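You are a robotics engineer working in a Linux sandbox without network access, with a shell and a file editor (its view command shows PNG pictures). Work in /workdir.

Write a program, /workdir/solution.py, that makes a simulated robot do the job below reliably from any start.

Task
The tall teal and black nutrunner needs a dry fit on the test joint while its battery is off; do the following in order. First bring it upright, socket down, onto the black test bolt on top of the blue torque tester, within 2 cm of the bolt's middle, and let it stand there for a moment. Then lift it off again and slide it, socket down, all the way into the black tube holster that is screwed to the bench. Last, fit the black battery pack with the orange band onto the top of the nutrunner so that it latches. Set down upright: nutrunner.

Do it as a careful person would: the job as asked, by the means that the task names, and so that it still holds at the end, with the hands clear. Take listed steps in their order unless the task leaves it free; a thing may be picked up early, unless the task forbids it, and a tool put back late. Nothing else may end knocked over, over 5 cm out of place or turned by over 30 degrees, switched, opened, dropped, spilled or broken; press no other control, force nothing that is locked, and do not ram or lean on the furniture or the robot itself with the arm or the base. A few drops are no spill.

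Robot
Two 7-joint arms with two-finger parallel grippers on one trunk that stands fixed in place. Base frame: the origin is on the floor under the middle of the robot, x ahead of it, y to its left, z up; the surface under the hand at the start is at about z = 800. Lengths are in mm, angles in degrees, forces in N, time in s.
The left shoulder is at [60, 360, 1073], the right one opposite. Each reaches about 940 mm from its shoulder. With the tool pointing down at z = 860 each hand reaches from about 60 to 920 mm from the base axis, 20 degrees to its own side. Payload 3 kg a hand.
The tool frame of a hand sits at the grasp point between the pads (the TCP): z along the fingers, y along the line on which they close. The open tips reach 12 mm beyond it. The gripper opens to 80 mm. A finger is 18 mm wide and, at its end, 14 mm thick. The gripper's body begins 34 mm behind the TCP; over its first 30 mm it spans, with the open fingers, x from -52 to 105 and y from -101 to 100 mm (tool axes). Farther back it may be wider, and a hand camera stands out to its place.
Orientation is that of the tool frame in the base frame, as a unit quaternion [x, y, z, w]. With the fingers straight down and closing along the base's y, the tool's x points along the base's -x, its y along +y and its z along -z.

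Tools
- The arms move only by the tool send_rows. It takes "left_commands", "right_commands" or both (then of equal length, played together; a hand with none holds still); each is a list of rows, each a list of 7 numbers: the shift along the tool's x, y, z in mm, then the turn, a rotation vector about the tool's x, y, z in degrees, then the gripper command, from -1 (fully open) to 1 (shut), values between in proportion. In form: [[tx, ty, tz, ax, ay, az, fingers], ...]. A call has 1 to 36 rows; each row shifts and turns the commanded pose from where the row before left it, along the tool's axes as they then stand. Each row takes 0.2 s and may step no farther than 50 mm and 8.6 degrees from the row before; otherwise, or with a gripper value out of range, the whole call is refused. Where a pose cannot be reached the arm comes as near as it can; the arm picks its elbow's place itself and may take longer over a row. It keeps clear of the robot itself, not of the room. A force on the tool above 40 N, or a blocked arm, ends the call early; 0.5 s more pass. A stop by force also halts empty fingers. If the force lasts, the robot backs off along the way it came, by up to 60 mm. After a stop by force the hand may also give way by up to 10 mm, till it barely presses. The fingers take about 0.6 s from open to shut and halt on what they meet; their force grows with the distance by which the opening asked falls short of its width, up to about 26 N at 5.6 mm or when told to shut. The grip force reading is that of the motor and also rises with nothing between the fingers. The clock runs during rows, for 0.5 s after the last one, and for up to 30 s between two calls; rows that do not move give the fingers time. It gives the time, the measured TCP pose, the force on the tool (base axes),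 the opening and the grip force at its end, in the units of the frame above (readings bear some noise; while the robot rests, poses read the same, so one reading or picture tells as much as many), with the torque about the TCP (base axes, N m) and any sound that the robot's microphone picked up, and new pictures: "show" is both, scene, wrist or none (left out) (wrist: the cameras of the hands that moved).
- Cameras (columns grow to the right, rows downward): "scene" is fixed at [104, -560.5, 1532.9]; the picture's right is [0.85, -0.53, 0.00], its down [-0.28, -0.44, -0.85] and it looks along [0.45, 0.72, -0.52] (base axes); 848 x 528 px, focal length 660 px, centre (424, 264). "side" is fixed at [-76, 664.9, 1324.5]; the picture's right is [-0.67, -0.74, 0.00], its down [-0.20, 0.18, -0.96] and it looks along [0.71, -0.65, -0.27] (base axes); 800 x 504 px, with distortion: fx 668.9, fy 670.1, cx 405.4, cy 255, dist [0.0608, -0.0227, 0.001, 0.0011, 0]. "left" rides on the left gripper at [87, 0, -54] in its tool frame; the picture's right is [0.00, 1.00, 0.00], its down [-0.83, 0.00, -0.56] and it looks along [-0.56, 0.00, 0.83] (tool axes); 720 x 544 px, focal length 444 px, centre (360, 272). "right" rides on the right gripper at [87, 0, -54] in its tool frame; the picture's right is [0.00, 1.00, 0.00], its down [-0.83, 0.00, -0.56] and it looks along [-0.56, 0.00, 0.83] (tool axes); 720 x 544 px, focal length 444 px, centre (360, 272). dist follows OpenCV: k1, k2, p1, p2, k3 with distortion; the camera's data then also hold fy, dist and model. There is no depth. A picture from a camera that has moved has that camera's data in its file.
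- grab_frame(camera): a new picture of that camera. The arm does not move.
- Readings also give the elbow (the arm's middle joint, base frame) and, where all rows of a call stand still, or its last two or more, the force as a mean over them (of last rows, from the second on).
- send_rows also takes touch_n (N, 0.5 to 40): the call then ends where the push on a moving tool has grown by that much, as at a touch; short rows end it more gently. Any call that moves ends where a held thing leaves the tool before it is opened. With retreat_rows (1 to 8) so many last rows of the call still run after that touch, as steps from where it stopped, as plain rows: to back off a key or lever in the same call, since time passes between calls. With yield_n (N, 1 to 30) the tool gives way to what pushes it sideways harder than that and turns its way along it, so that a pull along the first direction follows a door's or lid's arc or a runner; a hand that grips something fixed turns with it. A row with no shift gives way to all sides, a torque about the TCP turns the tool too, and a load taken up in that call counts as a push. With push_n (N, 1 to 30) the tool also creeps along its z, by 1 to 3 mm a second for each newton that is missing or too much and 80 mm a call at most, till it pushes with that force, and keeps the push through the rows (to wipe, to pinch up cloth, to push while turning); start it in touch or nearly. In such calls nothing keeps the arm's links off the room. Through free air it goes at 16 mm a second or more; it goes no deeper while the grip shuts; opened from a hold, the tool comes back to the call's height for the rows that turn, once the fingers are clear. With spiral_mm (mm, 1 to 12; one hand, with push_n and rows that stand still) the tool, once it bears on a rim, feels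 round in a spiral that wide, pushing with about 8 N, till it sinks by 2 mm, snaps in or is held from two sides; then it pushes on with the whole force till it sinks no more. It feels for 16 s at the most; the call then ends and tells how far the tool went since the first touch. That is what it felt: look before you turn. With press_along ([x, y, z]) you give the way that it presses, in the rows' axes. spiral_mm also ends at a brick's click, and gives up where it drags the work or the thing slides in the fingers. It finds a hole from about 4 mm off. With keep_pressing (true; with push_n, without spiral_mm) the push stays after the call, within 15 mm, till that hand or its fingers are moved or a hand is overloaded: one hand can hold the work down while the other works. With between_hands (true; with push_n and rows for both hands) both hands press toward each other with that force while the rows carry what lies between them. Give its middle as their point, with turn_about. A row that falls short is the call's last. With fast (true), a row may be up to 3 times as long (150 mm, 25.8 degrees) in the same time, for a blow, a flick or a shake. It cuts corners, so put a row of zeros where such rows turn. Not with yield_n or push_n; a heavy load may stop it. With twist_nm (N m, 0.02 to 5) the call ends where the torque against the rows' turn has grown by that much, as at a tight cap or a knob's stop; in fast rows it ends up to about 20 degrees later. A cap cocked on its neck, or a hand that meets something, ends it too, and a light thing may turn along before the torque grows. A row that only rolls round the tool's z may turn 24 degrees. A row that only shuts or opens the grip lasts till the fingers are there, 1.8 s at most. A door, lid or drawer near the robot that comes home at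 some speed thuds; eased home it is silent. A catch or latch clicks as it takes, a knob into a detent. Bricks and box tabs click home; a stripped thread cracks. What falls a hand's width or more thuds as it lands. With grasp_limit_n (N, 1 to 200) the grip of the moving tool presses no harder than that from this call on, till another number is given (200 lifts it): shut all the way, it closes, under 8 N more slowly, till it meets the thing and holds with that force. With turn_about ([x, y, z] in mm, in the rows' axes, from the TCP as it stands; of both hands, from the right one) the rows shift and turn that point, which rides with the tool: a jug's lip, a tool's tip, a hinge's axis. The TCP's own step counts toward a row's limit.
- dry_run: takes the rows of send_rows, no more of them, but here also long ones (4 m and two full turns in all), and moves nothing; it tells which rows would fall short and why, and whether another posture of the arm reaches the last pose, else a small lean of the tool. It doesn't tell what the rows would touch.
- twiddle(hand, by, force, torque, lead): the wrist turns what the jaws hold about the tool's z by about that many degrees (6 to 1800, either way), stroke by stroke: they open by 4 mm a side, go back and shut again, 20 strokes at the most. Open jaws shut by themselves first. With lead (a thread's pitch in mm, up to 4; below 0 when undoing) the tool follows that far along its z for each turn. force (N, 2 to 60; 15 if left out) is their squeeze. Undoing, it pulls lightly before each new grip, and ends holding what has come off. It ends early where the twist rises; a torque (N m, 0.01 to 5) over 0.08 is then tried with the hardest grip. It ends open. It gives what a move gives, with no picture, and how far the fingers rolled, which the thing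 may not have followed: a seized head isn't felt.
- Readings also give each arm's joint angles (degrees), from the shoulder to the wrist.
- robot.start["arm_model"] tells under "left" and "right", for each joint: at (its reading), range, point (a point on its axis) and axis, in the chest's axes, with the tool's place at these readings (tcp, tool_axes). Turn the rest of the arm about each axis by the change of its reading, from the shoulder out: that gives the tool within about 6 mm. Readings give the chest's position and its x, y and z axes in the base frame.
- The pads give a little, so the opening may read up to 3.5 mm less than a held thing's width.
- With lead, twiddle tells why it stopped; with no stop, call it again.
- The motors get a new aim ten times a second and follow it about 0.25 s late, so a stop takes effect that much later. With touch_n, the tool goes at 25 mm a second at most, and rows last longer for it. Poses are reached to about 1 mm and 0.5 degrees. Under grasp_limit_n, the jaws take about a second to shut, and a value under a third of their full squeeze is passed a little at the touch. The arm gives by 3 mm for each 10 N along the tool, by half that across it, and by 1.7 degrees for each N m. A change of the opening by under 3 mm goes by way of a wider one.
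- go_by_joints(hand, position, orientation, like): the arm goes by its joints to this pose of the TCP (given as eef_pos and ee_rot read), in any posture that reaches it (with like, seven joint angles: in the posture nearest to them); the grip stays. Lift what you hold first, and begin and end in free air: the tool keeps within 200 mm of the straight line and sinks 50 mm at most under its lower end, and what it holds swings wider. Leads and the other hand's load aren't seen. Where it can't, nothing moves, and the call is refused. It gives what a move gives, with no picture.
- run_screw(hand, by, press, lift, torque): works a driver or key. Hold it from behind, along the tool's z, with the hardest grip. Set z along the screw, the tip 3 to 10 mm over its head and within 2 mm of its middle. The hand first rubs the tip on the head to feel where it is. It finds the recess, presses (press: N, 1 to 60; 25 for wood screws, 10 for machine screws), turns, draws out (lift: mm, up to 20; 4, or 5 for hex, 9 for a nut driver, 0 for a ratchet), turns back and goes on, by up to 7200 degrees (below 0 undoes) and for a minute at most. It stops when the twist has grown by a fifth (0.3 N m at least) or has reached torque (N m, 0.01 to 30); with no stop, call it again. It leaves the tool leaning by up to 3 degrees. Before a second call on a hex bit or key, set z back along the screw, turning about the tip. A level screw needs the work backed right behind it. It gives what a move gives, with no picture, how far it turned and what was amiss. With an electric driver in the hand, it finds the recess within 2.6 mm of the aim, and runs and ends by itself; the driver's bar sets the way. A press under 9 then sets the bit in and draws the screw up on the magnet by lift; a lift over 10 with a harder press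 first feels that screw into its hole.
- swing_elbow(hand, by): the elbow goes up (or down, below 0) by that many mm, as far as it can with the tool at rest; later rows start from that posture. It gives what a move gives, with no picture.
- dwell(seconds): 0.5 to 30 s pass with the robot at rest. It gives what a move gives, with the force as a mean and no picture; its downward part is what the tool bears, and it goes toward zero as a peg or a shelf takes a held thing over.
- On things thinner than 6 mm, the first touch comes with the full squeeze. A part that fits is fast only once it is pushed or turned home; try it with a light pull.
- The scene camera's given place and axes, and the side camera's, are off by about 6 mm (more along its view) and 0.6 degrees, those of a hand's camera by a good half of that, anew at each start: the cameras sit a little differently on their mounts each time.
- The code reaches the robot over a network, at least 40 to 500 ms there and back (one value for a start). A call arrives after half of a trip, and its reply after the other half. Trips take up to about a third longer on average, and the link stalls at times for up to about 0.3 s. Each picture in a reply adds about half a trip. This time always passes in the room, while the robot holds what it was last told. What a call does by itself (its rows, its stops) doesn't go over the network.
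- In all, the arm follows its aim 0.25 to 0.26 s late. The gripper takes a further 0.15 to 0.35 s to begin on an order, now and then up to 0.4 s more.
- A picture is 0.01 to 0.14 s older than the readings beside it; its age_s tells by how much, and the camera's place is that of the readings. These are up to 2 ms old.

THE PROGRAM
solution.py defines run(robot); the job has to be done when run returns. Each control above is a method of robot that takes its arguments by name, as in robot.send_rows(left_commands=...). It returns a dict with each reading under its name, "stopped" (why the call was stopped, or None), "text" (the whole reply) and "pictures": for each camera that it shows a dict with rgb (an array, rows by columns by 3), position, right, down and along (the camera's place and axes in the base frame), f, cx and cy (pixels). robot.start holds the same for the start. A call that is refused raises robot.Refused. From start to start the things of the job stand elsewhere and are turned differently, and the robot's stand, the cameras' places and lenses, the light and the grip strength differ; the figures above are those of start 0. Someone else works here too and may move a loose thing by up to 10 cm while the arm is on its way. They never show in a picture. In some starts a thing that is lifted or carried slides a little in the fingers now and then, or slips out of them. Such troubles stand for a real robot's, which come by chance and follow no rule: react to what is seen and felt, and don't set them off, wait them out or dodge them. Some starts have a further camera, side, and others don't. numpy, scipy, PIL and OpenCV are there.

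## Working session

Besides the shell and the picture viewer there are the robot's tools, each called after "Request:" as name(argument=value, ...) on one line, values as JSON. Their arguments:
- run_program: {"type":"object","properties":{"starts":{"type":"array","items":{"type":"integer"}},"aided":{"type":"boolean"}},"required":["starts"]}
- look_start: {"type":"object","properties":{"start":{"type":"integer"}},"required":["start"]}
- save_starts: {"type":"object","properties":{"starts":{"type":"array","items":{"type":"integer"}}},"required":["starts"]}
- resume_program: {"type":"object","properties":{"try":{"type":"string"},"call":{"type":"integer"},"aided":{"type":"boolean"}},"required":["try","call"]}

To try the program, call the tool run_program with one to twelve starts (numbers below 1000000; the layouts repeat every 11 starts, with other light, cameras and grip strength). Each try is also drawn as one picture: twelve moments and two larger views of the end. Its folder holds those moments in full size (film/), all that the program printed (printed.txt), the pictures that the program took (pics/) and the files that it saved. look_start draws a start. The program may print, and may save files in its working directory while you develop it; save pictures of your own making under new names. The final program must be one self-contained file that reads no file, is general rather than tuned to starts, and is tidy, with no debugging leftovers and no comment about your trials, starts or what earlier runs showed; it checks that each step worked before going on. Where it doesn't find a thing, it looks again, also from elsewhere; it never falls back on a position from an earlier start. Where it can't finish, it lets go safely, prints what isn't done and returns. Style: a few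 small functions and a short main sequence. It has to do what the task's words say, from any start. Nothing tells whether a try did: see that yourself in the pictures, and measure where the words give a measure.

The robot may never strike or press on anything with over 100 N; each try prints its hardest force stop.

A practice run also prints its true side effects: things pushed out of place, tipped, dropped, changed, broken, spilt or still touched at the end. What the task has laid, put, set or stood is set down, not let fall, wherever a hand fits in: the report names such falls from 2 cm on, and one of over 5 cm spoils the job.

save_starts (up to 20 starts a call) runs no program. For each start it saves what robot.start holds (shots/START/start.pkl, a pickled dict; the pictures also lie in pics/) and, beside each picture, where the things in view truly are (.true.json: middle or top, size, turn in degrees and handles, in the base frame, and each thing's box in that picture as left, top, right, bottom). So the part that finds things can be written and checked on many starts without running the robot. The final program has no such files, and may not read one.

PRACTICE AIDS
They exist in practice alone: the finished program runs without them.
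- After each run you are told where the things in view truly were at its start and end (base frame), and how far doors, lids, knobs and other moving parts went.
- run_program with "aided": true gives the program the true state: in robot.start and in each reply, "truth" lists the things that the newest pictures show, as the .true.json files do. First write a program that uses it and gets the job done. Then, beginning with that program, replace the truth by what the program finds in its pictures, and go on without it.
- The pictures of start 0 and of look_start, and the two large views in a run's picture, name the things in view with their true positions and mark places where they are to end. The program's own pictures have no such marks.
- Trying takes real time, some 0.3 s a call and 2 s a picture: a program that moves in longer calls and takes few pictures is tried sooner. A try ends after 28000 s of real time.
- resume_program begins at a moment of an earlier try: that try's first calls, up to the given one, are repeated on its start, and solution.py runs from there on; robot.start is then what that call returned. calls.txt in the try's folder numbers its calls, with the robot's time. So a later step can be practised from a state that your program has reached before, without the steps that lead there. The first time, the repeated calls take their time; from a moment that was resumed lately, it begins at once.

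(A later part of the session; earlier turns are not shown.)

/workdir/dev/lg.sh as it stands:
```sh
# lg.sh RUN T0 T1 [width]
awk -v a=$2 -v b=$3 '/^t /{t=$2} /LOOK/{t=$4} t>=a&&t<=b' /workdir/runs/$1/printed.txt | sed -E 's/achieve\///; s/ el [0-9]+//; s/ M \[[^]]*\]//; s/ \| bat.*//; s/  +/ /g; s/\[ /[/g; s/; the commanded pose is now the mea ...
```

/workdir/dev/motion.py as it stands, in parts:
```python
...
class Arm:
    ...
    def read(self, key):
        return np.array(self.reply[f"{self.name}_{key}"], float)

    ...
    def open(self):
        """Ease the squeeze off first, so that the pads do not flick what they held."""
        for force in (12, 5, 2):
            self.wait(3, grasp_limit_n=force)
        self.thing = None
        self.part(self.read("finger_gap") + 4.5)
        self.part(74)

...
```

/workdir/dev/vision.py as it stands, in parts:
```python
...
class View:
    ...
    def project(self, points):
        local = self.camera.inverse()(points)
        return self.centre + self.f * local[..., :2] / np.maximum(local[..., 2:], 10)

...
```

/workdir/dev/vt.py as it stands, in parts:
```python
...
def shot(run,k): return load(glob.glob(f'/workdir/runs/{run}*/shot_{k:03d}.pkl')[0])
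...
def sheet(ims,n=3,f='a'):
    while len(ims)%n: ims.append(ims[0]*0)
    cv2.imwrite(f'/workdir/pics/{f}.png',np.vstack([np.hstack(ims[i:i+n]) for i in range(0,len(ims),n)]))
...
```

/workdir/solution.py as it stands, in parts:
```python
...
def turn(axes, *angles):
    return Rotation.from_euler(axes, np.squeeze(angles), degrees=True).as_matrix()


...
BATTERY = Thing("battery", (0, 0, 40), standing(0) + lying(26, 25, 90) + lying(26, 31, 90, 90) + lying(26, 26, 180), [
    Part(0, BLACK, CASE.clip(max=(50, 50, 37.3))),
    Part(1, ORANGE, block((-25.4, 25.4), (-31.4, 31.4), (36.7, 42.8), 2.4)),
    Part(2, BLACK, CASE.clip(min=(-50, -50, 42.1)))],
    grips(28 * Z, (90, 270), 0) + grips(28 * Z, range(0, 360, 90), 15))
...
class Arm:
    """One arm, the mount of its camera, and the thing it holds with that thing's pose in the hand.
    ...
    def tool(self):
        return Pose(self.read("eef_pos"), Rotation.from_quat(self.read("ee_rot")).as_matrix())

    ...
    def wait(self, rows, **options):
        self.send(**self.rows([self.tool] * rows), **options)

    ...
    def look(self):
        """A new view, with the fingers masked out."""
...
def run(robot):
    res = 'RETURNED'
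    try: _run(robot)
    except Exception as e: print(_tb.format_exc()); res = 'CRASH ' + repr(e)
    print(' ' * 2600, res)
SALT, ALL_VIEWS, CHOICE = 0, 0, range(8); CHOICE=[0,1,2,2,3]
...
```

```bash
cd /workdir; cat > /tmp/t.py <<'E'
exec(open('/workdir/dev/vt.py').read())
for k in list(range(53,63))+[73,74,75,76,77]:
    v=shot('065_start132',k)
    print(k,[(n,t['centre'],t['yaw'],t['tilt']) for n,t in v.T.items() if 'nutr' in n or 'batt' in n])
ims=[]
for k in (58,59,60,62):
    v=shot('065_start132',k); c=v.project(np.array([722,222,1100.]))
    ims.append(cv2.warpAffine((255*(v.raw[:,:,::-1]/255.)**.65).astype(np.uint8),np.array([[2.5,0,300-2.5*c[0]],[0,2.5,300-2.5*c[1]]]),(600,600),flags=cv2.INTER_CUBIC))
sheet(ims,2)
E
python /tmp/t.py; grep -l "does not latch" runs/*/printed.txt; for f in runs/0[4-6]*/printed.txt; do n=$(grep -c "latch/shift/move" $f); [ $n -gt 3 ] && echo $f $n; done
```

```text
runs/065_start132/printed.txt
runs/040_start2/printed.txt 11
runs/041_start24/printed.txt 6
runs/043_start37/printed.txt 6
runs/045_start47/printed.txt 10
runs/045_start49/printed.txt 6
runs/057_start88/printed.txt 15
runs/061_start117/printed.txt 6
runs/064_start71/printed.txt 15
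runs/065_start132/printed.txt 16Traceback (most recent call last):
  File "/tmp/t.py", line 4, in <module>
    print(k,[(n,t['centre'],t['yaw'],t['tilt']) for n,t in v.T.items() if 'nutr' in n or 'batt' in n])
                            ~^^^^^^^
KeyError: 'yaw'
```

View /workdir/pics/a.png

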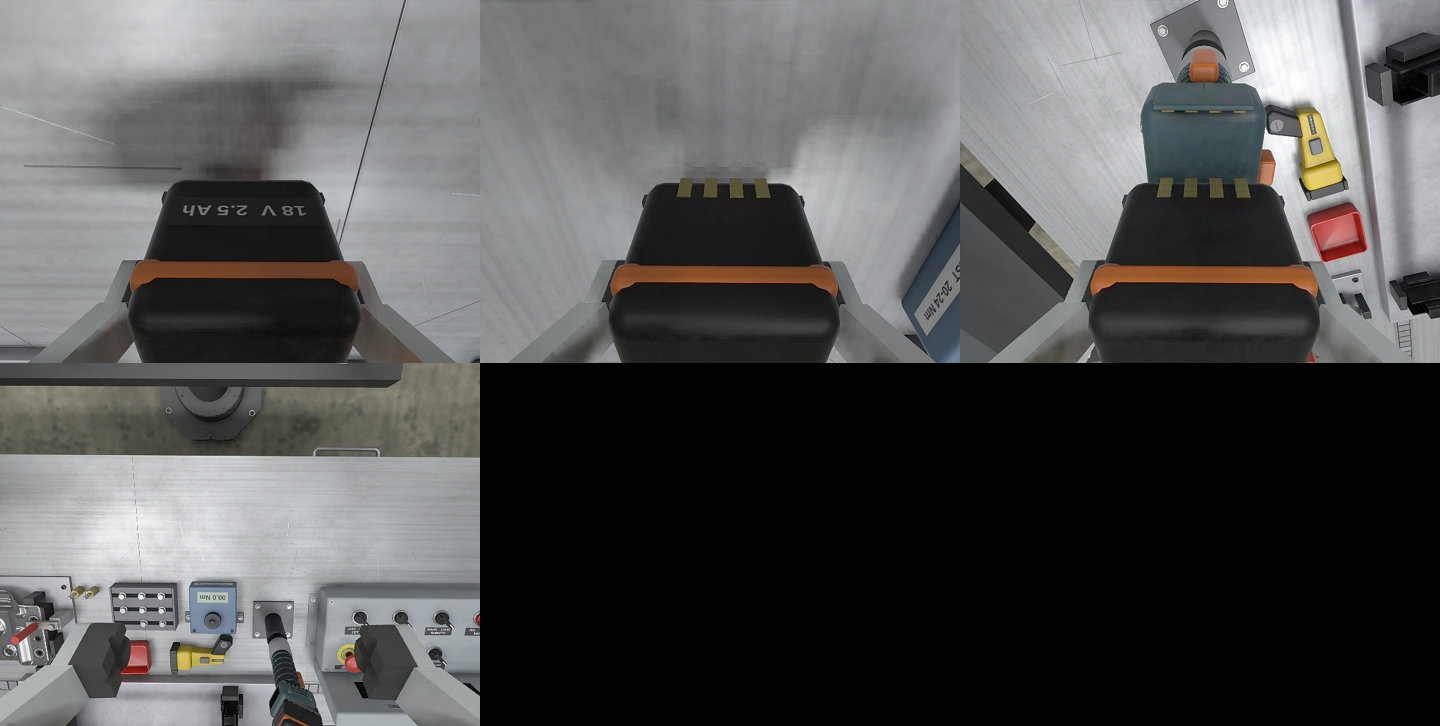

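```bash
cd /workdir; sed -i "s/t\['yaw'\],t\['tilt'\]/t.get('yaw'),t.get('tilt')/" /tmp/t.py; python /tmp/t.py; for r in 040_start2 045_start47 057_start88 064_start71 061_start117 045_start49; do echo == $r; sh dev/lg.sh $r 0 3000 230 | grep "latch/\|latch" | cut -c1-170 ; done
```

```text
53 [('cordless nutrunner', [720.0, 219.0, 955.0], -23.0, 1), ('battery pack', [713.0, 200.0, 1159.0], -23.0, 0), ('nutrunner trigger', [730.0, 243.0, 1016.0], None, None)]
54 [('cordless nutrunner', [720.0, 219.0, 955.0], -23.0, 1), ('battery pack', [713.0, 200.0, 1142.0], -23.0, 1), ('nutrunner trigger', [730.0, 243.0, 1016.0], None, None)]
55 [('cordless nutrunner', [720.0, 221.0, 955.0], -23.0, 0), ('battery pack', [712.0, 201.0, 1142.0], -23.0, 2), ('nutrunner trigger', [731.0, 246.0, 1014.0], None, None)]
56 [('cordless nutrunner', [721.0, 221.0, 954.0], -23.0, 1), ('battery pack', [717.0, 200.0, 1143.0], -23.0, 1), ('nutrunner trigger', [731.0, 247.0, 1014.0], None, None)]
57 [('cordless nutrunner', [721.0, 221.0, 954.0], -23.0, 1), ('battery pack', [713.0, 200.0, 1142.0], -23.0, 1), ('nutrunner trigger', [731.0, 247.0, 1014.0], None, None)]
58 [('cordless nutrunner', [721.0, 221.0, 953.0], -23.0, 1), ('battery pack', [723.0, 223.0, 1124.0], -23.0, 9)]
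59 [('cordless nutrunner', [721.0, 221.0, 953.0], -23.0, 1), ('battery pack', [723.0, 223.0, 1124.0], -23.0, 9), ('nutrunner trigger', [731.0, 247.0, 1013.0], None, None)]
60 [('cordless nutrunner', [721.0, 221.0, 953.0], -23.0, 1), ('battery pack', [723.0, 223.0, 1124.0], -23.0, 9), ('nutrunner trigger', [731.0, 247.0, 1013.0], None, None)]
61 [('cordless nutrunner', [721.0, 221.0, 953.0], -23.0, 1), ('battery pack', [723.0, 223.0, 1124.0], -23.0, 9)]
62 [('cordless nutrunner', [721.0, 221.0, 953.0], -23.0, 1), ('battery pack', [723.0, 223.0, 1124.0], -23.0, 9), ('nutrunner trigger', [731.0, 247.0, 1013.0], None, None)]
73 [('cordless nutrunner', [719.0, 219.0, 952.0], -23.0, 1), ('battery pack', [698.0, 200.0, 1118.0], -14.0, 1), ('nutrunner trigger', [730.0, 243.0, 1013.0], None, None)]
74 [('cordless nutrunner', [721.0, 221.0, 952.0], -21.0, 1), ('battery pack', [724.0, 223.0, 1118.0], -21.0, 1)]
75 [('cordless nutrunner', [721.0, 221.0, 952.0], -21.0, 1), ('battery pack', [724.0, 223.0, 1118.0], -21.0, 1)]
76 [('cordless nutrunner', [721.0, 221.0, 952.0], -21.0, 1), ('battery pack', [722.0, 222.0, 1118.0], -21.0, 1), ('nutrunner trigger', [731.0, 247.0, 1012.0], None, None)]
77 [('cordless nutrunner', [720.0, 221.0, 952.0], -21.0, 1), ('nutrunner trigger', [730.0, 247.0, 1012.0], None, None), ('battery pack', [721.0, 223.0, 1118.0], -21.0, 1)]
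== 040_start2
 LOOK 30 t 350.1 latch/bring/look_at_load | cor [669.0, 218.0, 955.0] -22.0 1
t 356.7 latch/shift/move [663.5 202.1 1120.9] yaw 69 F [-0.4 -0.7 -2.4] gap 49.9 22.7 STOP ['stopped in row 17 (left hand): touch'] 
t 361.1 latch/shift/move [671.8 224.3 1121.2] yaw 69 F [0.4 -1.6 -3.1] gap 49.9 22.6 STOP ['stopped in row 19 (left hand): touch'] 
t 362.6 latch/shift/move [671.4 224.3 1121.1] yaw 69 F [-0.8 -1. -2.5] gap 49.9 22.8 STOP ['stopped in row 4 (left hand): touch'] 
t 364.4 latch/shift/move [671.9 224.2 1131.1] yaw 69 F [-0.1 0.4 -3.4] gap 49.9 22.9 
t 365.8 latch/force/wait [671.8 224.2 1131.1] yaw 69 F [-0.1 -0. -3.5] gap 49.9 23.3 
 LOOK 31 t 369.0 latch/bring/look_at_load | cor [671.0, 221.0, 955.0] -22.0 1
 LOOK 32 t 372.4 latch/bring/look_at_load | cor [671.0, 221.0, 955.0] -22.0 1
 LOOK 33 t 375.8 latch/bring/look_at_load | cor [671.0, 221.0, 955.0] -22.0 1
t 382.4 latch/shift/move [663.1 202.2 1121.1] yaw 68 F [0.1 0.7 -3.7] gap 49.7 22.3 STOP ['stopped in row 17 (left hand): touch'] 
t 387.0 latch/shift/move [672. 224. 1121.8] yaw 68 F [-0.3 -0.1 -3.5] gap 49.7 22.9 STOP ['stopped in row 20 (left hand): touch'] 
t 388.5 latch/shift/move [671.3 224.1 1121.3] yaw 68 F [0.2 -0.4 -1.8] gap 49.7 22.7 STOP ['stopped in row 5 (left hand): touch'] 
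t 390.4 latch/shift/move [671.6 224.2 1131.2] yaw 68 F [0.2 -0.1 -3.1] gap 49.7 22.8 
t 391.8 latch/force/wait [671.6 224.2 1131.2] yaw 68 F [0.2 0.3 -3.7] gap 49.7 23.3 
 LOOK 34 t 395.0 latch/bring/look_at_load | cor [671.0, 221.0, 955.0] -22.0 1
t 401.6 latch/shift/move [664.3 201.9 1121. ] yaw 68 F [-0.6 -1.2 -2.8] gap 49.7 23.3 STOP ['stopped in row 17 (left hand): touch'] 
t 406.2 latch/shift/move [673.1 223.9 1122.1] yaw 68 F [-0.4 -0.5 -3.6] gap 49.7 23.1 STOP ['stopped in row 20 (left hand): touch'] 
t 407.6 latch/shift/move [671.8 223.6 1120.3] yaw 69 F [-1.1 -1.5 -3.2] gap 50.2 23.4 STOP ['heard: snap', 'stopped in row 4 (left hand): touch'] 
== 045_start47
 LOOK 39 t 526.6 latch/bring/look_at_load | cor [770.0, 222.0, 955.0] -25.0 1
t 533.2 latch/shift/move [764. 211.2 1123.2] yaw 66 F [-0.2 0. -2.9] gap 49.7 35.3 STOP ['stopped in row 18 (left hand): touch'] 
t 535.0 latch/shift/move [766.4 217. 1123. ] yaw 66 F [0. -1. -3.] gap 49.7 35.7 STOP ['stopped in row 6 (left hand): touch'] 
t 536.3 latch/shift/move [766.4 215.7 1122.5] yaw 66 F [-0.6 0.2 -2.5] gap 49.7 36.0 STOP ['stopped in row 4 (left hand): touch'] 
t 538.0 latch/shift/move [765.8 216.4 1132.1] yaw 66 F [0.1 0.4 -3.5] gap 49.7 35.5 
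t 539.4 latch/force/wait [765.8 216.4 1132.2] yaw 66 F [-0.1 -0. -3.5] gap 49.7 35.5 
 LOOK 40 t 542.5 latch/bring/look_at_load | cor [771.0, 221.0, 955.0] -25.0 1
t 549.3 latch/shift/move [764. 211. 1122.5] yaw 66 F [0.8 -0.3 -3. ] gap 49.7 36.4 STOP ['stopped in row 19 (left hand): touch'] 
t 551.6 latch/shift/move [767.5 220.6 1122.1] yaw 66 F [0.6 0.8 -0.7] gap 49.7 35.9 STOP ['stopped in row 9 (left hand): touch'] 
t 553.1 latch/shift/move [767.4 220.2 1122.1] yaw 66 F [0. -0.2 -1.9] gap 49.7 35.8 STOP ['stopped in row 4 (left hand): touch'] 
t 554.9 latch/shift/move [768.6 221. 1132.1] yaw 66 F [-0.2 -0.3 -3.5] gap 49.7 35.5 
t 556.2 latch/force/wait [768.6 221. 1132.2] yaw 66 F [-0.1 -0.1 -3.5] gap 49.7 35.8 
 LOOK 41 t 559.4 latch/bring/look_at_load | cor [771.0, 221.0, 955.0] -24.0 1
t 565.8 latch/shift/move [766.2 211.3 1122.8] yaw 66 F [-0.3 -0.9 -3.2] gap 49.7 36.4 STOP ['stopped in row 17 (left hand): touch'] 
t 568.6 latch/shift/move [772.1 224.4 1122.2] yaw 66 F [-0.7 2.4 -2.7] gap 49.7 35.4 STOP ['heard: snap', 'stopped in row 11 (left hand): touch'] 
== 057_start88
 LOOK 31 t 378.6 latch/bring/look_at_load | cor [720.0, 218.0, 955.0] -23.0 1
t 385.5 latch/shift/move [713.9 202.6 1122.4] yaw 68 F [-0.5 -0.9 -1.7] gap 50.1 21.6 STOP ['stopped in row 16 (left hand): touch'] 
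t 390.0 latch/shift/move [721.9 223. 1122.2] yaw 67 F [-0.5 -0.5 -3.5] gap 49.6 22.2 STOP ['stopped in row 18 (left hand): touch'] 
t 391.7 latch/shift/move [722.1 222.8 1121.8] yaw 67 F [0.2 0.2 -1.7] gap 49.6 22.7 STOP ['stopped in row 4 (left hand): touch'] 
t 393.7 latch/shift/move [721.7 224. 1132.1] yaw 67 F [-0.2 -0.3 -3.4] gap 49.6 22.3 
t 395.3 latch/force/wait [721.7 223.9 1132.1] yaw 67 F [-0. 0.1 -3.6] gap 49.6 22.0 
 LOOK 32 t 399.0 latch/bring/look_at_load | cor [721.0, 221.0, 955.0] -23.0 1
t 406.0 latch/shift/move [713.1 201.7 1122.1] yaw 68 F [-0.1 0.1 -2. ] gap 49.6 22.1 STOP ['stopped in row 17 (left hand): touch'] 
t 410.6 latch/shift/move [722.9 223. 1122.9] yaw 67 F [-0.8 -0.5 -2.8] gap 49.6 22.1 STOP ['stopped in row 19 (left hand): touch'] 
t 412.3 latch/shift/move [722.7 223.4 1122. ] yaw 68 F [0.1 0. -2.8] gap 49.6 21.8 STOP ['stopped in row 4 (left hand): touch'] 
t 414.3 latch/shift/move [722.8 223.3 1132.4] yaw 68 F [0. -0.2 -3.8] gap 49.6 22.3 
t 415.9 latch/force/wait [722.8 223.2 1132.4] yaw 68 F [-0.1 0.1 -3.4] gap 49.6 22.0 
 LOOK 33 t 419.5 latch/bring/look_at_load | cor [721.0, 221.0, 955.0] -23.0 1
t 426.9 latch/shift/move [715.3 201.8 1121.8] yaw 67 F [0.5 0.8 -3.2] gap 49.6 22.1 STOP ['stopped in row 19 (left hand): touch'] 
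t 431.5 latch/shift/move [723.6 222.5 1122.4] yaw 67 F [-0.6 -1.4 -3.3] gap 49.6 21.8 STOP ['stopped in row 19 (left hand): touch'] 
t 433.1 latch/shift/move [723.6 222.4 1122.3] yaw 67 F [0. -0.9 -2.4] gap 49.6 21.9 STOP ['stopped in row 4 (left hand): touch'] 
t 435.1 latch/shift/move [723.3 223.2 1131.9] yaw 67 F [-0. 0.1 -3.6] gap 49.6 22.1 
t 436.7 latch/force/wait [723.3 223.2 1132. ] yaw 67 F [-0.1 -0.1 -3.6] gap 49.6 22.3 
 LOOK 34 t 440.3 latch/bring/look_at_load | cor [721.0, 221.0, 954.0] -23.0 1
t 447.6 latch/shift/move [711.3 202.5 1121.7] yaw 67 F [0.3 -0.6 -2.3] gap 49.6 21.8 STOP ['stopped in row 18 (left hand): touch'] 
t 452.4 latch/shift/move [720.8 224.5 1122. ] yaw 67 F [0. -0.4 -3. ] gap 49.6 22.0 STOP ['stopped in row 20 (left hand): touch'] 
t 454.0 latch/shift/move [721.4 223.7 1121. ] yaw 67 F [1.7 -3.7 -3.2] gap 49.9 22.0 STOP ['heard: snap', 'stopped in row 4 (left hand): touch'] 
== 064_start71
 LOOK 36 t 426.6 latch/bring/look_at_load | cor [771.0, 271.0, 954.0] -23.0 1
 LOOK 37 t 430.5 latch/bring/look_at_load | cor [771.0, 271.0, 954.0] -23.0 1
t 437.2 latch/shift/move [759.5 242.1 1161.7] yaw -113 F [-0.2 0.7 -3.6] gap 49.8 42.9 STOP ['stopped in row 17 (left hand): touch'] 
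t 442.3 latch/shift/move [770.5 269.8 1161.4] yaw -113 F [-0.4 -0.1 -3.3] gap 49.8 43.3 
t 443.7 latch/shift/move [770.5 269.5 1161.1] yaw -113 F [0.3 0.1 -2.4] gap 49.8 42.8 STOP ['stopped in row 4 (left hand): touch'] 
t 445.6 latch/shift/move [770.7 269.6 1170.4] yaw -113 F [-0.1 0.2 -3.9] gap 49.8 43.3 
t 447.1 latch/force/wait [770.7 269.7 1170.3] yaw -113 F [0.1 -0.1 -3.3] gap 49.8 43.8 
 LOOK 38 t 450.5 latch/bring/look_at_load | cor [771.0, 271.0, 954.0] -23.0 1
 LOOK 39 t 454.0 latch/bring/look_at_load | cor [771.0, 271.0, 954.0] -23.0 1
 LOOK 40 t 457.6 latch/bring/look_at_load | cor [771.0, 271.0, 954.0] -23.0 1
t 464.4 latch/shift/move [760.6 240.4 1157.1] yaw -112 F [-0.1 0.2 -3.5] gap 49.8 43.0 STOP ['stopped in row 18 (left hand): touch'] 
t 469.3 latch/shift/move [770. 264.8 1157.2] yaw -112 F [-0.2 -0.4 -1. ] gap 49.8 43.7 STOP ['stopped in row 21 (left hand): touch'] 
t 470.7 latch/shift/move [769.4 264.2 1156.6] yaw -112 F [0.2 -0.5 -2.5] gap 49.8 43.1 STOP ['stopped in row 4 (left hand): touch'] 
t 472.6 latch/shift/move [770.9 264.9 1167.1] yaw -112 F [-0.1 -0. -2.8] gap 49.8 42.8 
t 474.1 latch/force/wait [770.9 264.8 1167.1] yaw -112 F [0.1 0.1 -2.3] gap 49.8 43.2 
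 LOOK 41 t 477.5 latch/bring/look_at_load | cor [771.0, 271.0, 954.0] -23.0 1
t 484.5 latch/shift/move [761.2 237.3 1156.5] yaw -112 F [0.6 0.7 -3.9] gap 49.8 42.7 STOP ['stopped in row 18 (left hand): touch'] 
t 489.6 latch/shift/move [770.7 262.3 1156.1] yaw -112 F [0.3 -0.4 -0.8] gap 49.8 43.4 STOP ['stopped in row 22 (left hand): touch'] 
t 491.2 latch/shift/move [770.6 261.8 1155.6] yaw -112 F [-1. -0.3 -2.7] gap 49.8 42.8 STOP ['stopped in row 4 (left hand): touch'] 
t 493.1 latch/shift/move [771.3 262.8 1165.5] yaw -112 F [-0.4 -1. -3.6] gap 49.8 43.3 
t 494.5 latch/force/wait [771.3 262.7 1165.4] yaw -112 F [-0.6 -0.8 -3.4] gap 49.8 43.4 
 LOOK 42 t 497.9 latch/bring/look_at_load | cor [771.0, 271.0, 954.0] -22.0 1
t 505.2 latch/shift/move [758.7 239.5 1156.2] yaw -112 F [0.3 0.4 -3.5] gap 49.8 43.1 STOP ['stopped in row 19 (left hand): touch'] 
t 510.3 latch/shift/move [769. 264. 1156.6] yaw -112 F [-0.6 -1.4 -3. ] gap 49.8 43.3 STOP ['stopped in row 22 (left hand): touch'] 
t 511.8 latch/shift/move [767.4 262.2 1155.3] yaw -113 F [-5.1 -2.7 -2.5] gap 49.8 43.5 STOP ['heard: snap', 'stopped in row 4 (left hand): touch'] 
== 061_start117
 LOOK 31 t 376.2 latch/bring/look_at_load | cor [719.0, 221.0, 954.0] -24.0 1
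t 383.1 latch/shift/move [712.4 208. 1121.8] yaw 67 F [0.1 0.4 -3.1] gap 49.7 40.0 STOP ['stopped in row 17 (left hand): touch'] 
t 387.0 latch/shift/move [720. 225.2 1122.7] yaw 66 F [0. -1.7 -3.7] gap 49.7 40.2 STOP ['stopped in row 16 (left hand): touch'] 
t 388.6 latch/shift/move [719.3 225.7 1121.9] yaw 66 F [0. -0.3 -1.6] gap 49.7 40.4 STOP ['stopped in row 5 (left hand): touch'] 
t 390.5 latch/shift/move [719.4 225.9 1131.9] yaw 66 F [0.3 0. -3.6] gap 49.7 40.0 
t 392.1 latch/force/wait [719.4 225.8 1131.9] yaw 66 F [-0.1 -0.2 -3.3] gap 49.7 40.5 
 LOOK 32 t 395.5 latch/bring/look_at_load | cor [720.0, 221.0, 954.0] -23.0 1
t 402.6 latch/shift/move [711.9 208.2 1122. ] yaw 66 F [-0.2 0.2 -3.1] gap 49.7 39.8 STOP ['stopped in row 19 (left hand): touch'] 
t 406.2 latch/shift/move [720. 223.7 1121.6] yaw 66 F [1.4 -1.6 -3.7] gap 49.7 40.0 STOP ['heard: snap', 'stopped in row 15 (left hand): touch'] 
== 045_start49
 LOOK 49 t 661.0 latch/bring/look_at_load | cor [770.0, 271.0, 953.0] -23.0 1
t 668.3 latch/shift/move [764.7 259.7 1121.5] yaw 67 F [0.7 0.8 -2.2] gap 50.0 32.0 STOP ['stopped in row 19 (left hand): touch'] 
t 670.5 latch/shift/move [767.1 267.6 1121.2] yaw 67 F [0.1 1.3 -2.6] gap 50.0 32.0 STOP ['stopped in row 7 (left hand): touch'] 
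t 672.0 latch/shift/move [767.3 267.3 1121.1] yaw 67 F [-0.4 -0.9 -1.4] gap 50.0 31.5 STOP ['stopped in row 3 (left hand): touch'] 
t 673.9 latch/shift/move [768.1 267.1 1131.3] yaw 67 F [0.2 0. -3.3] gap 50.0 31.7 
t 675.5 latch/force/wait [768.1 267.1 1131.4] yaw 67 F [0. 0.2 -3.5] gap 50.0 32.5 
 LOOK 50 t 679.1 latch/bring/look_at_load | cor [770.0, 271.0, 953.0] -23.0 1
t 686.0 latch/shift/move [764.6 258.3 1121.4] yaw 67 F [0.1 -1.2 -2. ] gap 50.0 31.5 STOP ['stopped in row 17 (left hand): touch'] 
t 689.4 latch/shift/move [771.8 273.9 1120.9] yaw 67 F [-1.3 -1. -3.8] gap 50.0 32.0 STOP ['heard: snap', 'stopped in row 13 (left hand): touch'] 
```

View /workdir/pics/a.png

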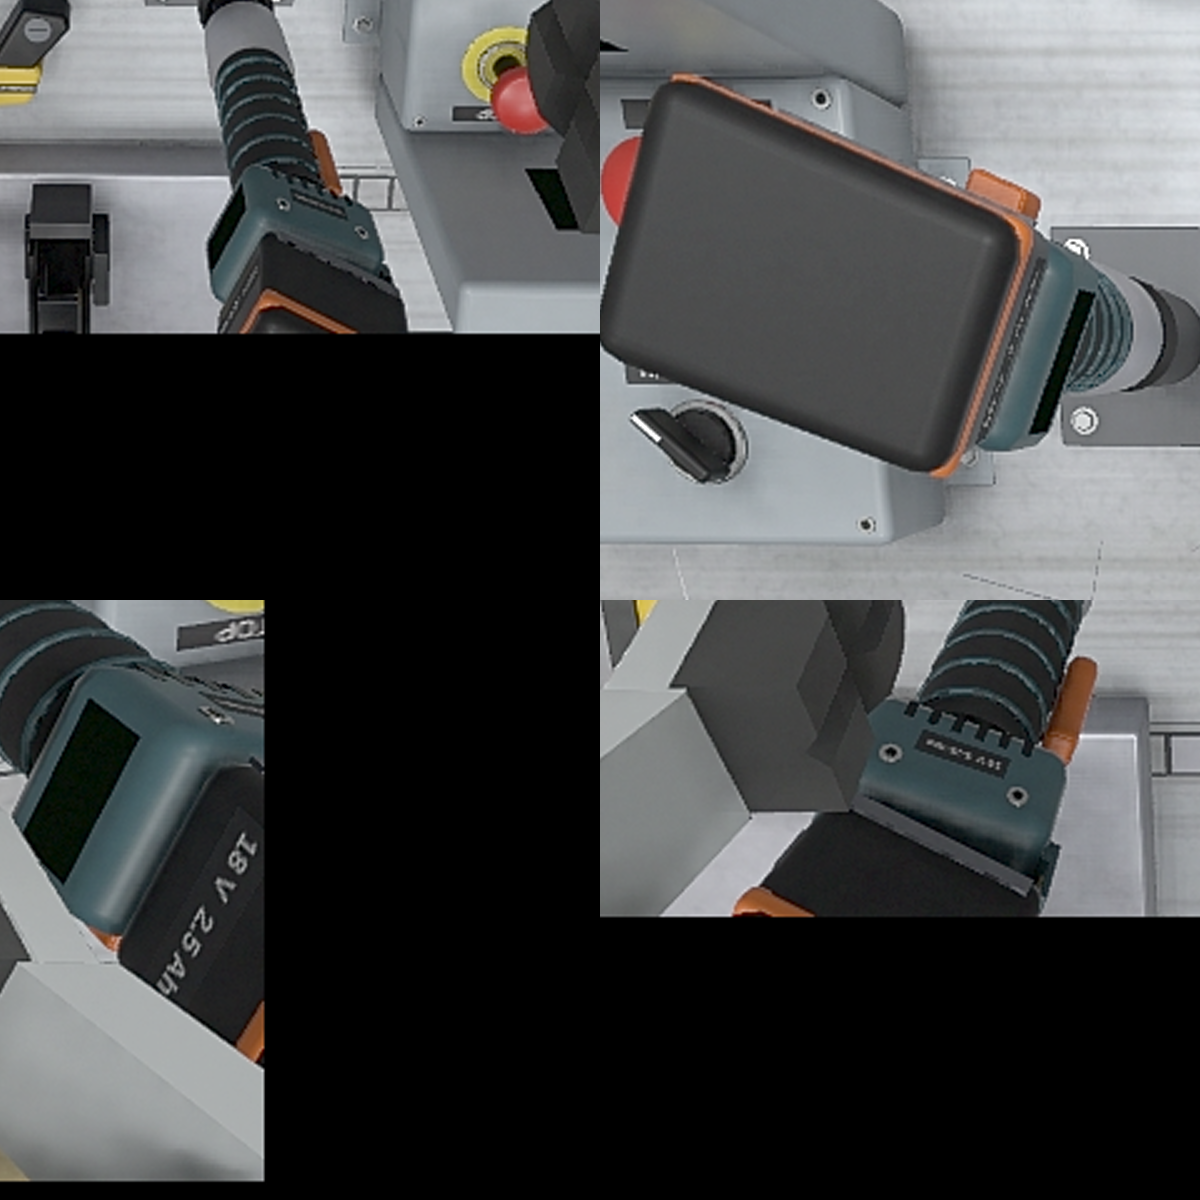

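```bash
cd /workdir; cat dev/state.py; cat /tmp/r93.py; cat dev/build.sh; grep -n " 77[0-9]\.\| 76[0-9]\.\| 80[0-9]\." runs/065_start132/calls.txt | cut -c1-160
```

```text
# prints python source with the mount and held pose of a saved shot
import sys,pickle,numpy as np
p=pickle.load(open(f'/workdir/runs/{sys.argv[1]}/shot_{int(sys.argv[2]):03d}.pkl','rb'))
f=lambda q:f'Pose({q[0].tolist()}, np.array({q[1].tolist()}))' if q else 'None'
print('\nMOUNT0 =',f(p['mount'])); print('HELD0 =',f(p['held']))
def _run(robot):
    arm, guard = Arm(robot, "left"), Arm(robot, "right"); arm.other, guard.other = guard, arm
    arm.mount = MOUNT0
    places = {TESTER.name: upright((750.2,125.1,800.4), -89.8), HOLSTER.name: upright((769.9,270.4,800.3), 0.1), NUTRUNNER.name: Pose((770,270,815.4), turn('XZ', -0.6, -23.1))}
    print(achieve(fit_battery, arm, places))
cd /workdir; cat dev/vision.py dev/motion.py dev/tail.py > solution.py
if [ -n "$1" ]; then echo "SALT, ALL_VIEWS, CHOICE = 0, 0, range(8); $1" >> solution.py; cat dev/inject.py >> solution.py; fi
python -c "import solution"
279:279 762.4 s send_rows
280:280 763.4 s send_rows
281:281 766.3 s send_rows
282:282 767.3 s send_rows
283:283 770.2 s send_rows
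284:284 774.6 s send_rows
285:285 778.6 s send_rows
293:293 800.0 s send_rows
294:294 801.7 s send_rows
295:295 803.7 s send_rows
296:296 805.3 s send_rows
297:297 808.0 s send_rows
298:298 809.0 s send_rows
```

```bash
cd /workdir; cat > /tmp/r132.py <<'E'
def _run(robot):
    arm, guard = Arm(robot, "left"), Arm(robot, "right"); arm.other, guard.other = guard, arm
    arm.mount = MOUNT0; arm.held = HELD0; arm.thing = BATTERY; arm.grip = 1
    ahead = turn("Z", -23) @ Y
    way = {'y': ahead, 'z': -Z, 'd': (ahead - Z) / 2 ** .5}[MODE]
    for n in (2, 4, 6, 8, 10, 13, 16, 20):
        arm.wait(8, push_n=n, press_along=(way @ arm.tool.R).tolist())
        print('PUSH', n, arm.snapped, arm.tool.p, arm.read('contact_force'))
        if arm.snapped: break
    arm.look()
E
sh dev/build.sh; (python dev/state.py 065_start132 55; echo "MODE='y'"; cat /tmp/r132.py) >> solution.py
```

```text
(no output)
```

Request:
resume_program(try="065_start132", call=293, aided=true)

```text
start 132: the program ran to its end; ended at 821 s after 9 calls; force stops 1, the hardest at 40 N; side effects: battery is still touched; picture: runs/066_start132/film.png
truly, at the start (base frame, mm): cordless nutrunner middle [418.0, 140.0, 940.0], turned -103.0 degrees; torque tester middle [680.0, 75.0, 826.0], turned -90.0 degrees; tool holster top [720.0, 220.0, 812.0], turned -90.0 degrees; direction switch middle [405.0, 113.0, 1062.0], slid to 0.0 (shut 0.0, open 12.0); nutrunner trigger middle [444.0, 134.0, 1000.0], slid to -0.0 (shut 0.0, open 6.0); pallet switch middle [675.0, 405.0, 882.0], turned to 0.0 degrees (shut 0.0, open 90.0); slide switch middle [675.0, 495.0, 882.0], turned to 0.0 degrees (shut 0.0, open 90.0); emergency stop button middle [770.0, 390.0, 898.0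], slid to 0.0 (shut 0.0, open 8.0)
truly, at the end (base frame, mm): cordless nutrunner middle [721.0, 222.0, 954.0], turned -23.0 degrees; torque tester middle [680.0, 75.0, 826.0], turned -90.0 degrees; tool holster top [720.0, 220.0, 812.0], turned -90.0 degrees; battery pack middle [727.0, 226.0, 1125.0], turned -23.0 degrees; direction switch middle [746.0, 207.0, 1076.0], slid to 0.0 (shut 0.0, open 12.0); nutrunner trigger middle [732.0, 248.0, 1014.0], slid to -0.0 (shut 0.0, open 6.0); emergency stop button middle [770.0, 390.0, 898.0], slid to 0.0 (shut 0.0, open 8.0); pallet switch middle [675.0, 405.0, 882.0], turned to 0.0 degrees (shut 0.0, open 90.0); test bolt middle [700.0, 75.0, 856.0], turned to 0.0 degrees (shut 0.0, open 790.0); left nest clamp middle [705.0, -319.0, 882.0], turned to 0.0 degrees (shut 0.0, open 100.0); seat pan middle [729.0, -560.0, 843.0], turned -90.0 degrees; scanner trigger middle [815.0, 52.0, 834.0], slid to -0.0 (shut 0.0, open 4.0); slide switch middle [675.0, 495.0, 882.0], turned to 0.0 degrees (shut 0.0, open 90.0); reset button middle [765.0, 495.0, 876.0], slid to -0.0 (shut 0.0, open 4.0); barcode scanner middle [803.0, 45.0, 821.0], turned -90.0 degrees; alignment pin middle [645.0, -250.0, 827.0], turned -70.0 degrees
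truly, parts that move: direction switch slides from 0 (shut) to 12 (open) mm: 0 at the start, 0 to 0.1 on the way, 0 at the end; nutrunner trigger slides from 0 (shut) to 6 (open) mm: -0 at the start, -0 to -0 on the way, -0 at the end; pallet switch turns from 0 (shut) to 90 (open) degrees: 0 at the start, 0 to 0 on the way, 0 at the end; slide switch turns from 0 (shut) to 90 (open) degrees: 0 at the start, 0 to 0 on the way, 0 at the end; emergency stop button slides from 0 (shut) to 8 (open) mm: 0 at the start, 0 to 0 on the way, 0 at the end; left nest clamp turns from 0 (shut) to 100 (open) degrees: 0 at the start, 0 to 0 on the way, 0 at the end; right nest clamp turns from 0 (shut) to 100 (open) degrees: 0 at the start, 0 to 0 on the way, 0 at the end; test bolt turns from 0 (shut) to 790 (open) degrees: 0 at the start, 0 to 0 on the way, 0 at the end
                                                                                                                                                                                                                                                                                                                                                                                                                                                                                                                                                                                                                                                                                                                                                                                                                                                                                                                                                                                                                                                                                                                                                                                                                                                                                                                                                                                                                                                                                                                                                                                       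                                                                                                                                                                                                                                                                                                                                                                                                                                                                                                                                                                                                                                                                                                                                                                                                                                                                                                                                                                                                    RETURNED
```

```bash
cd /workdir; cut -c1-260 runs/066_start132/printed.txt | grep -v "^  *$"
```

```text
t 802.4 wait [ 724.3  223.6 1123.5] yaw -113 el 1323 F [-1.2 -1.6 -3.2] M [-0.03, 0.05, 0.01] gap 49.9 28.0    
PUSH 2 False [ 724.3  223.6 1123.5] [-0.4 -0.6 -3.1]
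t 804.9 wait [ 724.5  223.7 1123.4] yaw -113 el 1323 F [-2.  -3.1 -2.9] M [-0.06, 0.02, 0.09] gap 49.9 27.8    
PUSH 4 False [ 724.5  223.7 1123.4] [-1.5 -2.2 -3.5]
t 807.3 wait [ 724.7  223.9 1123.4] yaw -113 el 1321 F [-3.6 -4.9 -2.7] M [-0.1, 0.08, 0.07] gap 49.9 28.3    
PUSH 6 False [ 724.7  223.9 1123.4] [-3.2 -5.5 -1.7]
t 809.8 wait [ 725.1  224.1 1123.3] yaw -113 el 1319 F [-4.8 -6.3 -2.6] M [-0.13, 0.09, 0.08] gap 49.9 28.2    
PUSH 8 False [ 725.1  224.1 1123.3] [-4.9 -6.  -3.1]
t 812.2 wait [ 725.3  224.2 1123.2] yaw -113 el 1321 F [-6.1 -7.8 -2.7] M [-0.18, 0.15, 0.06] gap 49.9 28.0    
PUSH 10 False [ 725.3  224.2 1123.2] [-6.1 -8.7 -2.7]
t 814.6 wait [ 725.3  224.6 1123.3] yaw -113 el 1323 F [ -5.3 -11.2  -3. ] M [-0.25, 0.17, 0.05] gap 49.9 28.5    
PUSH 13 False [ 725.3  224.6 1123.3] [ -5.3 -11.2  -2.5]
t 817.1 wait [ 726.2  225.7 1124.7] yaw -113 el 1320 F [ -7.1 -13.4  -2. ] M [-0.23, 0.14, 0.11] gap 49.9 27.9    
PUSH 16 False [ 726.2  225.7 1124.7] [ -6.8 -13.4  -2.4]
t 819.5 wait [ 727.6  227.8 1126. ] yaw -113 el 1321 F [-10.3 -15.9   0.2] M [-0.27, 0.21, 0.17] gap 50.0 27.4    
PUSH 20 False [ 727.6  227.8 1126. ] [-11.  -17.1   2. ]
   LOOK 0 t 820.6  | cor [721.0, 222.0, 954.0] -23.0 1 | bat [727.0, 226.0, 1125.0] -23.0 7
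```

```bash
cd /workdir; sed -i "s/^MODE='y'/MODE='z'/" solution.py
```

```text
(no output)
```

Request:
resume_program(try="065_start132", call=293, aided=true)

```text
start 132: the program ran to its end; ended at 821 s after 9 calls; force stops 0; side effects: battery is still touched; picture: runs/067_start132/film.png
truly, at the start (base frame, mm): cordless nutrunner middle [418.0, 140.0, 940.0], turned -103.0 degrees; torque tester middle [680.0, 75.0, 826.0], turned -90.0 degrees; tool holster top [720.0, 220.0, 812.0], turned -90.0 degrees; direction switch middle [405.0, 113.0, 1062.0], slid to 0.0 (shut 0.0, open 12.0); nutrunner trigger middle [444.0, 134.0, 1000.0], slid to -0.0 (shut 0.0, open 6.0); pallet switch middle [675.0, 405.0, 882.0], turned to 0.0 degrees (shut 0.0, open 90.0); slide switch middle [675.0, 495.0, 882.0], turned to 0.0 degrees (shut 0.0, open 90.0); emergency stop button middle [770.0, 390.0, 898.0], slid to 0.0 (shut 0.0, open 8.0)
truly, at the end (base frame, mm): cordless nutrunner middle [721.0, 221.0, 954.0], turned -23.0 degrees; torque tester middle [680.0, 75.0, 826.0], turned -90.0 degrees; tool holster top [720.0, 220.0, 812.0], turned -90.0 degrees; battery pack middle [725.0, 223.0, 1120.0], turned -23.0 degrees; direction switch middle [746.0, 206.0, 1076.0], slid to 0.0 (shut 0.0, open 12.0); nutrunner trigger middle [732.0, 247.0, 1013.0], slid to -0.0 (shut 0.0, open 6.0); emergency stop button middle [770.0, 390.0, 898.0], slid to 0.0 (shut 0.0, open 8.0); pallet switch middle [675.0, 405.0, 882.0], turned to 0.0 degrees (shut 0.0, open 90.0); test bolt middle [700.0, 75.0, 856.0], turned to 0.0 degrees (shut 0.0, open 790.0); left nest clamp middle [705.0, -319.0, 882.0], turned to 0.0 degrees (shut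 0.0, open 100.0); scanner trigger middle [815.0, 52.0, 834.0], slid to -0.0 (shut 0.0, open 4.0); seat pan middle [729.0, -560.0, 843.0], turned -90.0 degrees; slide switch middle [675.0, 495.0, 882.0], turned to 0.0 degrees (shut 0.0, open 90.0); reset button middle [765.0, 495.0, 876.0], slid to -0.0 (shut 0.0, open 4.0); barcode scanner middle [803.0, 45.0, 821.0], turned -90.0 degrees; flange bolt middle [715.0, -45.0, 826.0], turned 48.0 degrees
truly, parts that move: direction switch slides from 0 (shut) to 12 (open) mm: 0 at the start, 0 to 0 on the way, 0 at the end; nutrunner trigger slides from 0 (shut) to 6 (open) mm: -0 at the start, -0 to -0 on the way, -0 at the end; pallet switch turns from 0 (shut) to 90 (open) degrees: 0 at the start, 0 to 0 on the way, 0 at the end; slide switch turns from 0 (shut) to 90 (open) degrees: 0 at the start, 0 to 0 on the way, 0 at the end; emergency stop button slides from 0 (shut) to 8 (open) mm: 0 at the start, 0 to 0 on the way, 0 at the end; test bolt turns from 0 (shut) to 790 (open) degrees: 0 at the start, 0 to 0 on the way, 0 at the end; left nest clamp turns from 0 (shut) to 100 (open) degrees: 0 at the start, 0 to 0 on the way, 0 at the end; scanner trigger slides from 0 (shut) to 4 (open) mm: -0 at the start, -0 to -0 on the way, -0 at the end
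                                                                                                                                                                                                                                                                                                                                                                                                                                                                                                                                                                                                                                                                                                                                                                                                                                                                                                                                                                                                                                                                                                                                                                                                                                                                                                                                                                                                                                                                                                                                                                                                                                                                                                                                                                                                                                                                                                                                                                                                                                                                                                                                                                                                                                                                                                                                                                                                                                                                                                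                                                                                           RETURNED
```

```bash
cd /workdir; cut -c1-200 runs/067_start132/printed.txt | grep -v "^  *$" | grep -v PUSH
```

```text
t 802.4 wait [ 724.5  223.8 1123.1] yaw -113 el 1322 F [-0.5 -0.5 -1.2] M [-0.12, 0.0, 0.06] gap 49.9 28.1    
t 804.9 wait [ 724.7  223.5 1122.8] yaw -113 el 1322 F [ 0.1 -0.4  0.1] M [-0.17, -0.03, -0.01] gap 49.9 28.1    
t 807.3 wait [ 724.8  223.4 1122.6] yaw -113 el 1322 F [-0.5 -1.   2.4] M [-0.22, -0.02, 0.0] gap 49.9 28.0    
t 809.8 wait [ 724.7  223.4 1122.5] yaw -113 el 1325 F [-1.1 -1.5  4.3] M [-0.31, 0.0, 0.0] gap 49.9 28.4    
t 812.2 wait [ 724.7  223.5 1122.4] yaw -113 el 1324 F [-1.1 -1.9  6. ] M [-0.33, 0.09, 0.05] gap 49.9 28.4    
t 814.6 wait [ 725.1  223.8 1121.3] yaw -113 el 1326 F [-0.2 -0.9  8.9] M [-0.25, 0.08, 0.04] gap 49.9 28.4    
t 817.0 wait [ 725.1  223.8 1121.2] yaw -113 el 1326 F [-0.3 -0.7 12.2] M [-0.2, 0.13, 0.02] gap 49.9 27.5    
t 819.5 wait [ 725.1  223.9 1121.1] yaw -113 el 1320 F [-0.6 -0.5 15.8] M [-0.18, 0.13, 0.03] gap 49.9 27.7    
   LOOK 0 t 820.6  | cor [721.0, 221.0, 954.0] -23.0 1 | bat [725.0, 223.0, 1120.0] -23.0 1
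```

```bash
cd /workdir; sed -i "s/^MODE='z'/MODE='d'/" solution.py
```

```text
(no output)
```

Request:
resume_program(try="065_start132", call=293, aided=true)

```text
start 132: the program ran to its end; ended at 821 s after 9 calls; force stops 0; side effects: battery is still touched; picture: runs/068_start132/film.png
truly, at the start (base frame, mm): cordless nutrunner middle [418.0, 140.0, 940.0], turned -103.0 degrees; torque tester middle [680.0, 75.0, 826.0], turned -90.0 degrees; tool holster top [720.0, 220.0, 812.0], turned -90.0 degrees; direction switch middle [405.0, 113.0, 1062.0], slid to 0.0 (shut 0.0, open 12.0); nutrunner trigger middle [444.0, 134.0, 1000.0], slid to -0.0 (shut 0.0, open 6.0); pallet switch middle [675.0, 405.0, 882.0], turned to 0.0 degrees (shut 0.0, open 90.0); slide switch middle [675.0, 495.0, 882.0], turned to 0.0 degrees (shut 0.0, open 90.0); emergency stop button middle [770.0, 390.0, 898.0], slid to 0.0 (shut 0.0, open 8.0)
truly, at the end (base frame, mm): cordless nutrunner middle [721.0, 222.0, 954.0], turned -23.0 degrees; torque tester middle [680.0, 75.0, 826.0], turned -90.0 degrees; tool holster top [720.0, 220.0, 812.0], turned -90.0 degrees; battery pack middle [726.0, 224.0, 1120.0], turned -23.0 degrees; direction switch middle [746.0, 206.0, 1076.0], slid to 0.0 (shut 0.0, open 12.0); nutrunner trigger middle [732.0, 247.0, 1013.0], slid to -0.0 (shut 0.0, open 6.0); emergency stop button middle [770.0, 390.0, 898.0], slid to 0.0 (shut 0.0, open 8.0); pallet switch middle [675.0, 405.0, 882.0], turned to 0.0 degrees (shut 0.0, open 90.0); test bolt middle [700.0, 75.0, 856.0], turned to 0.0 degrees (shut 0.0, open 790.0); left nest clamp middle [705.0, -319.0, 882.0], turned to 0.0 degrees (shut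 0.0, open 100.0); scanner trigger middle [815.0, 52.0, 834.0], slid to -0.0 (shut 0.0, open 4.0); seat pan middle [729.0, -560.0, 843.0], turned -90.0 degrees; slide switch middle [675.0, 495.0, 882.0], turned to 0.0 degrees (shut 0.0, open 90.0); reset button middle [765.0, 495.0, 876.0], slid to -0.0 (shut 0.0, open 4.0); barcode scanner middle [803.0, 45.0, 821.0], turned -90.0 degrees; flange bolt middle [715.0, -45.0, 826.0], turned 48.0 degrees
truly, parts that move: direction switch slides from 0 (shut) to 12 (open) mm: 0 at the start, 0 to 0 on the way, 0 at the end; nutrunner trigger slides from 0 (shut) to 6 (open) mm: -0 at the start, -0 to -0 on the way, -0 at the end; pallet switch turns from 0 (shut) to 90 (open) degrees: 0 at the start, 0 to 0 on the way, 0 at the end; slide switch turns from 0 (shut) to 90 (open) degrees: 0 at the start, 0 to 0 on the way, 0 at the end; emergency stop button slides from 0 (shut) to 8 (open) mm: 0 at the start, 0 to 0 on the way, 0 at the end; test bolt turns from 0 (shut) to 790 (open) degrees: 0 at the start, 0 to 0 on the way, 0 at the end; left nest clamp turns from 0 (shut) to 100 (open) degrees: 0 at the start, 0 to 0 on the way, 0 at the end; scanner trigger slides from 0 (shut) to 4 (open) mm: -0 at the start, -0 to -0 on the way, -0 at the end
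                                                                                                                                                                                                                                                                                                                                                                                                                                                                                                                                                                                                                                                                                                                                                                                                                                                                                                                                                                                                                                                                                                                                                                                                                                                                                                                                                                                                                                                                                                                                                                                                                                                                                                                                                                                                                                                                                                                                                                                                                                                                                                                                                                                                                                                                                                                                                                                                                                                                                                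                                                                                           RETURNED
```

```bash
cd /workdir; cut -c1-200 runs/068_start132/printed.txt | grep -v "^  *$" | grep -v PUSH
```

```text
t 802.4 wait [ 724.3  223.8 1123.6] yaw -113 el 1323 F [-1.5 -2.  -3.1] M [-0.06, 0.06, 0.04] gap 49.9 28.0    
t 804.9 wait [ 725.   223.9 1123. ] yaw -113 el 1323 F [-2.5 -3.3 -2.1] M [-0.11, 0.04, 0.09] gap 49.9 27.5    
t 807.3 wait [ 725.1  223.9 1122.8] yaw -113 el 1323 F [-3.5 -4.3 -0.9] M [-0.17, 0.09, 0.05] gap 49.9 28.0    
t 809.7 wait [ 725.3  224.  1122.7] yaw -113 el 1323 F [-4.3 -5.3  0.3] M [-0.2, 0.1, 0.05] gap 49.9 27.5    
t 812.2 wait [ 725.3  223.9 1122.5] yaw -113 el 1325 F [-4.4 -7.3  1.4] M [-0.28, 0.05, 0.07] gap 49.9 27.8    
t 814.6 wait [ 725.5  224.2 1122.2] yaw -113 el 1325 F [-5.4 -9.2  3.1] M [-0.27, 0.15, 0.08] gap 49.9 28.3    
t 817.0 wait [ 726.   224.8 1121.4] yaw -113 el 1323 F [ -6.9 -10.8   5. ] M [-0.27, 0.08, 0.17] gap 49.9 28.4    
t 819.5 wait [ 726.2  224.8 1121.4] yaw -113 el 1319 F [ -9.4 -12.8   8.2] M [-0.23, 0.07, 0.15] gap 49.9 27.7    
   LOOK 0 t 820.6  | cor [721.0, 222.0, 954.0] -23.0 1 | bat [726.0, 224.0, 1120.0] -23.0 1
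```

```bash
cd /workdir; cat > /tmp/r132.py <<'E'
def _run(robot):
    arm, guard = Arm(robot, "left"), Arm(robot, "right"); arm.other, guard.other = guard, arm
    arm.mount = MOUNT0; arm.held = HELD0; arm.thing = BATTERY; arm.grip = 1
    arm.wait(10, push_n=8, spiral_mm=5, press_along=(-Z @ arm.tool.R).tolist())
    print(arm.reply['text'][-700:])
    arm.look()
E
sh dev/build.sh; (python dev/state.py 065_start132 55; cat /tmp/r132.py) >> solution.py; sed -i "s/print(' ' \* 2600, res)/print(res)/" solution.py
```

```text
(no output)
```

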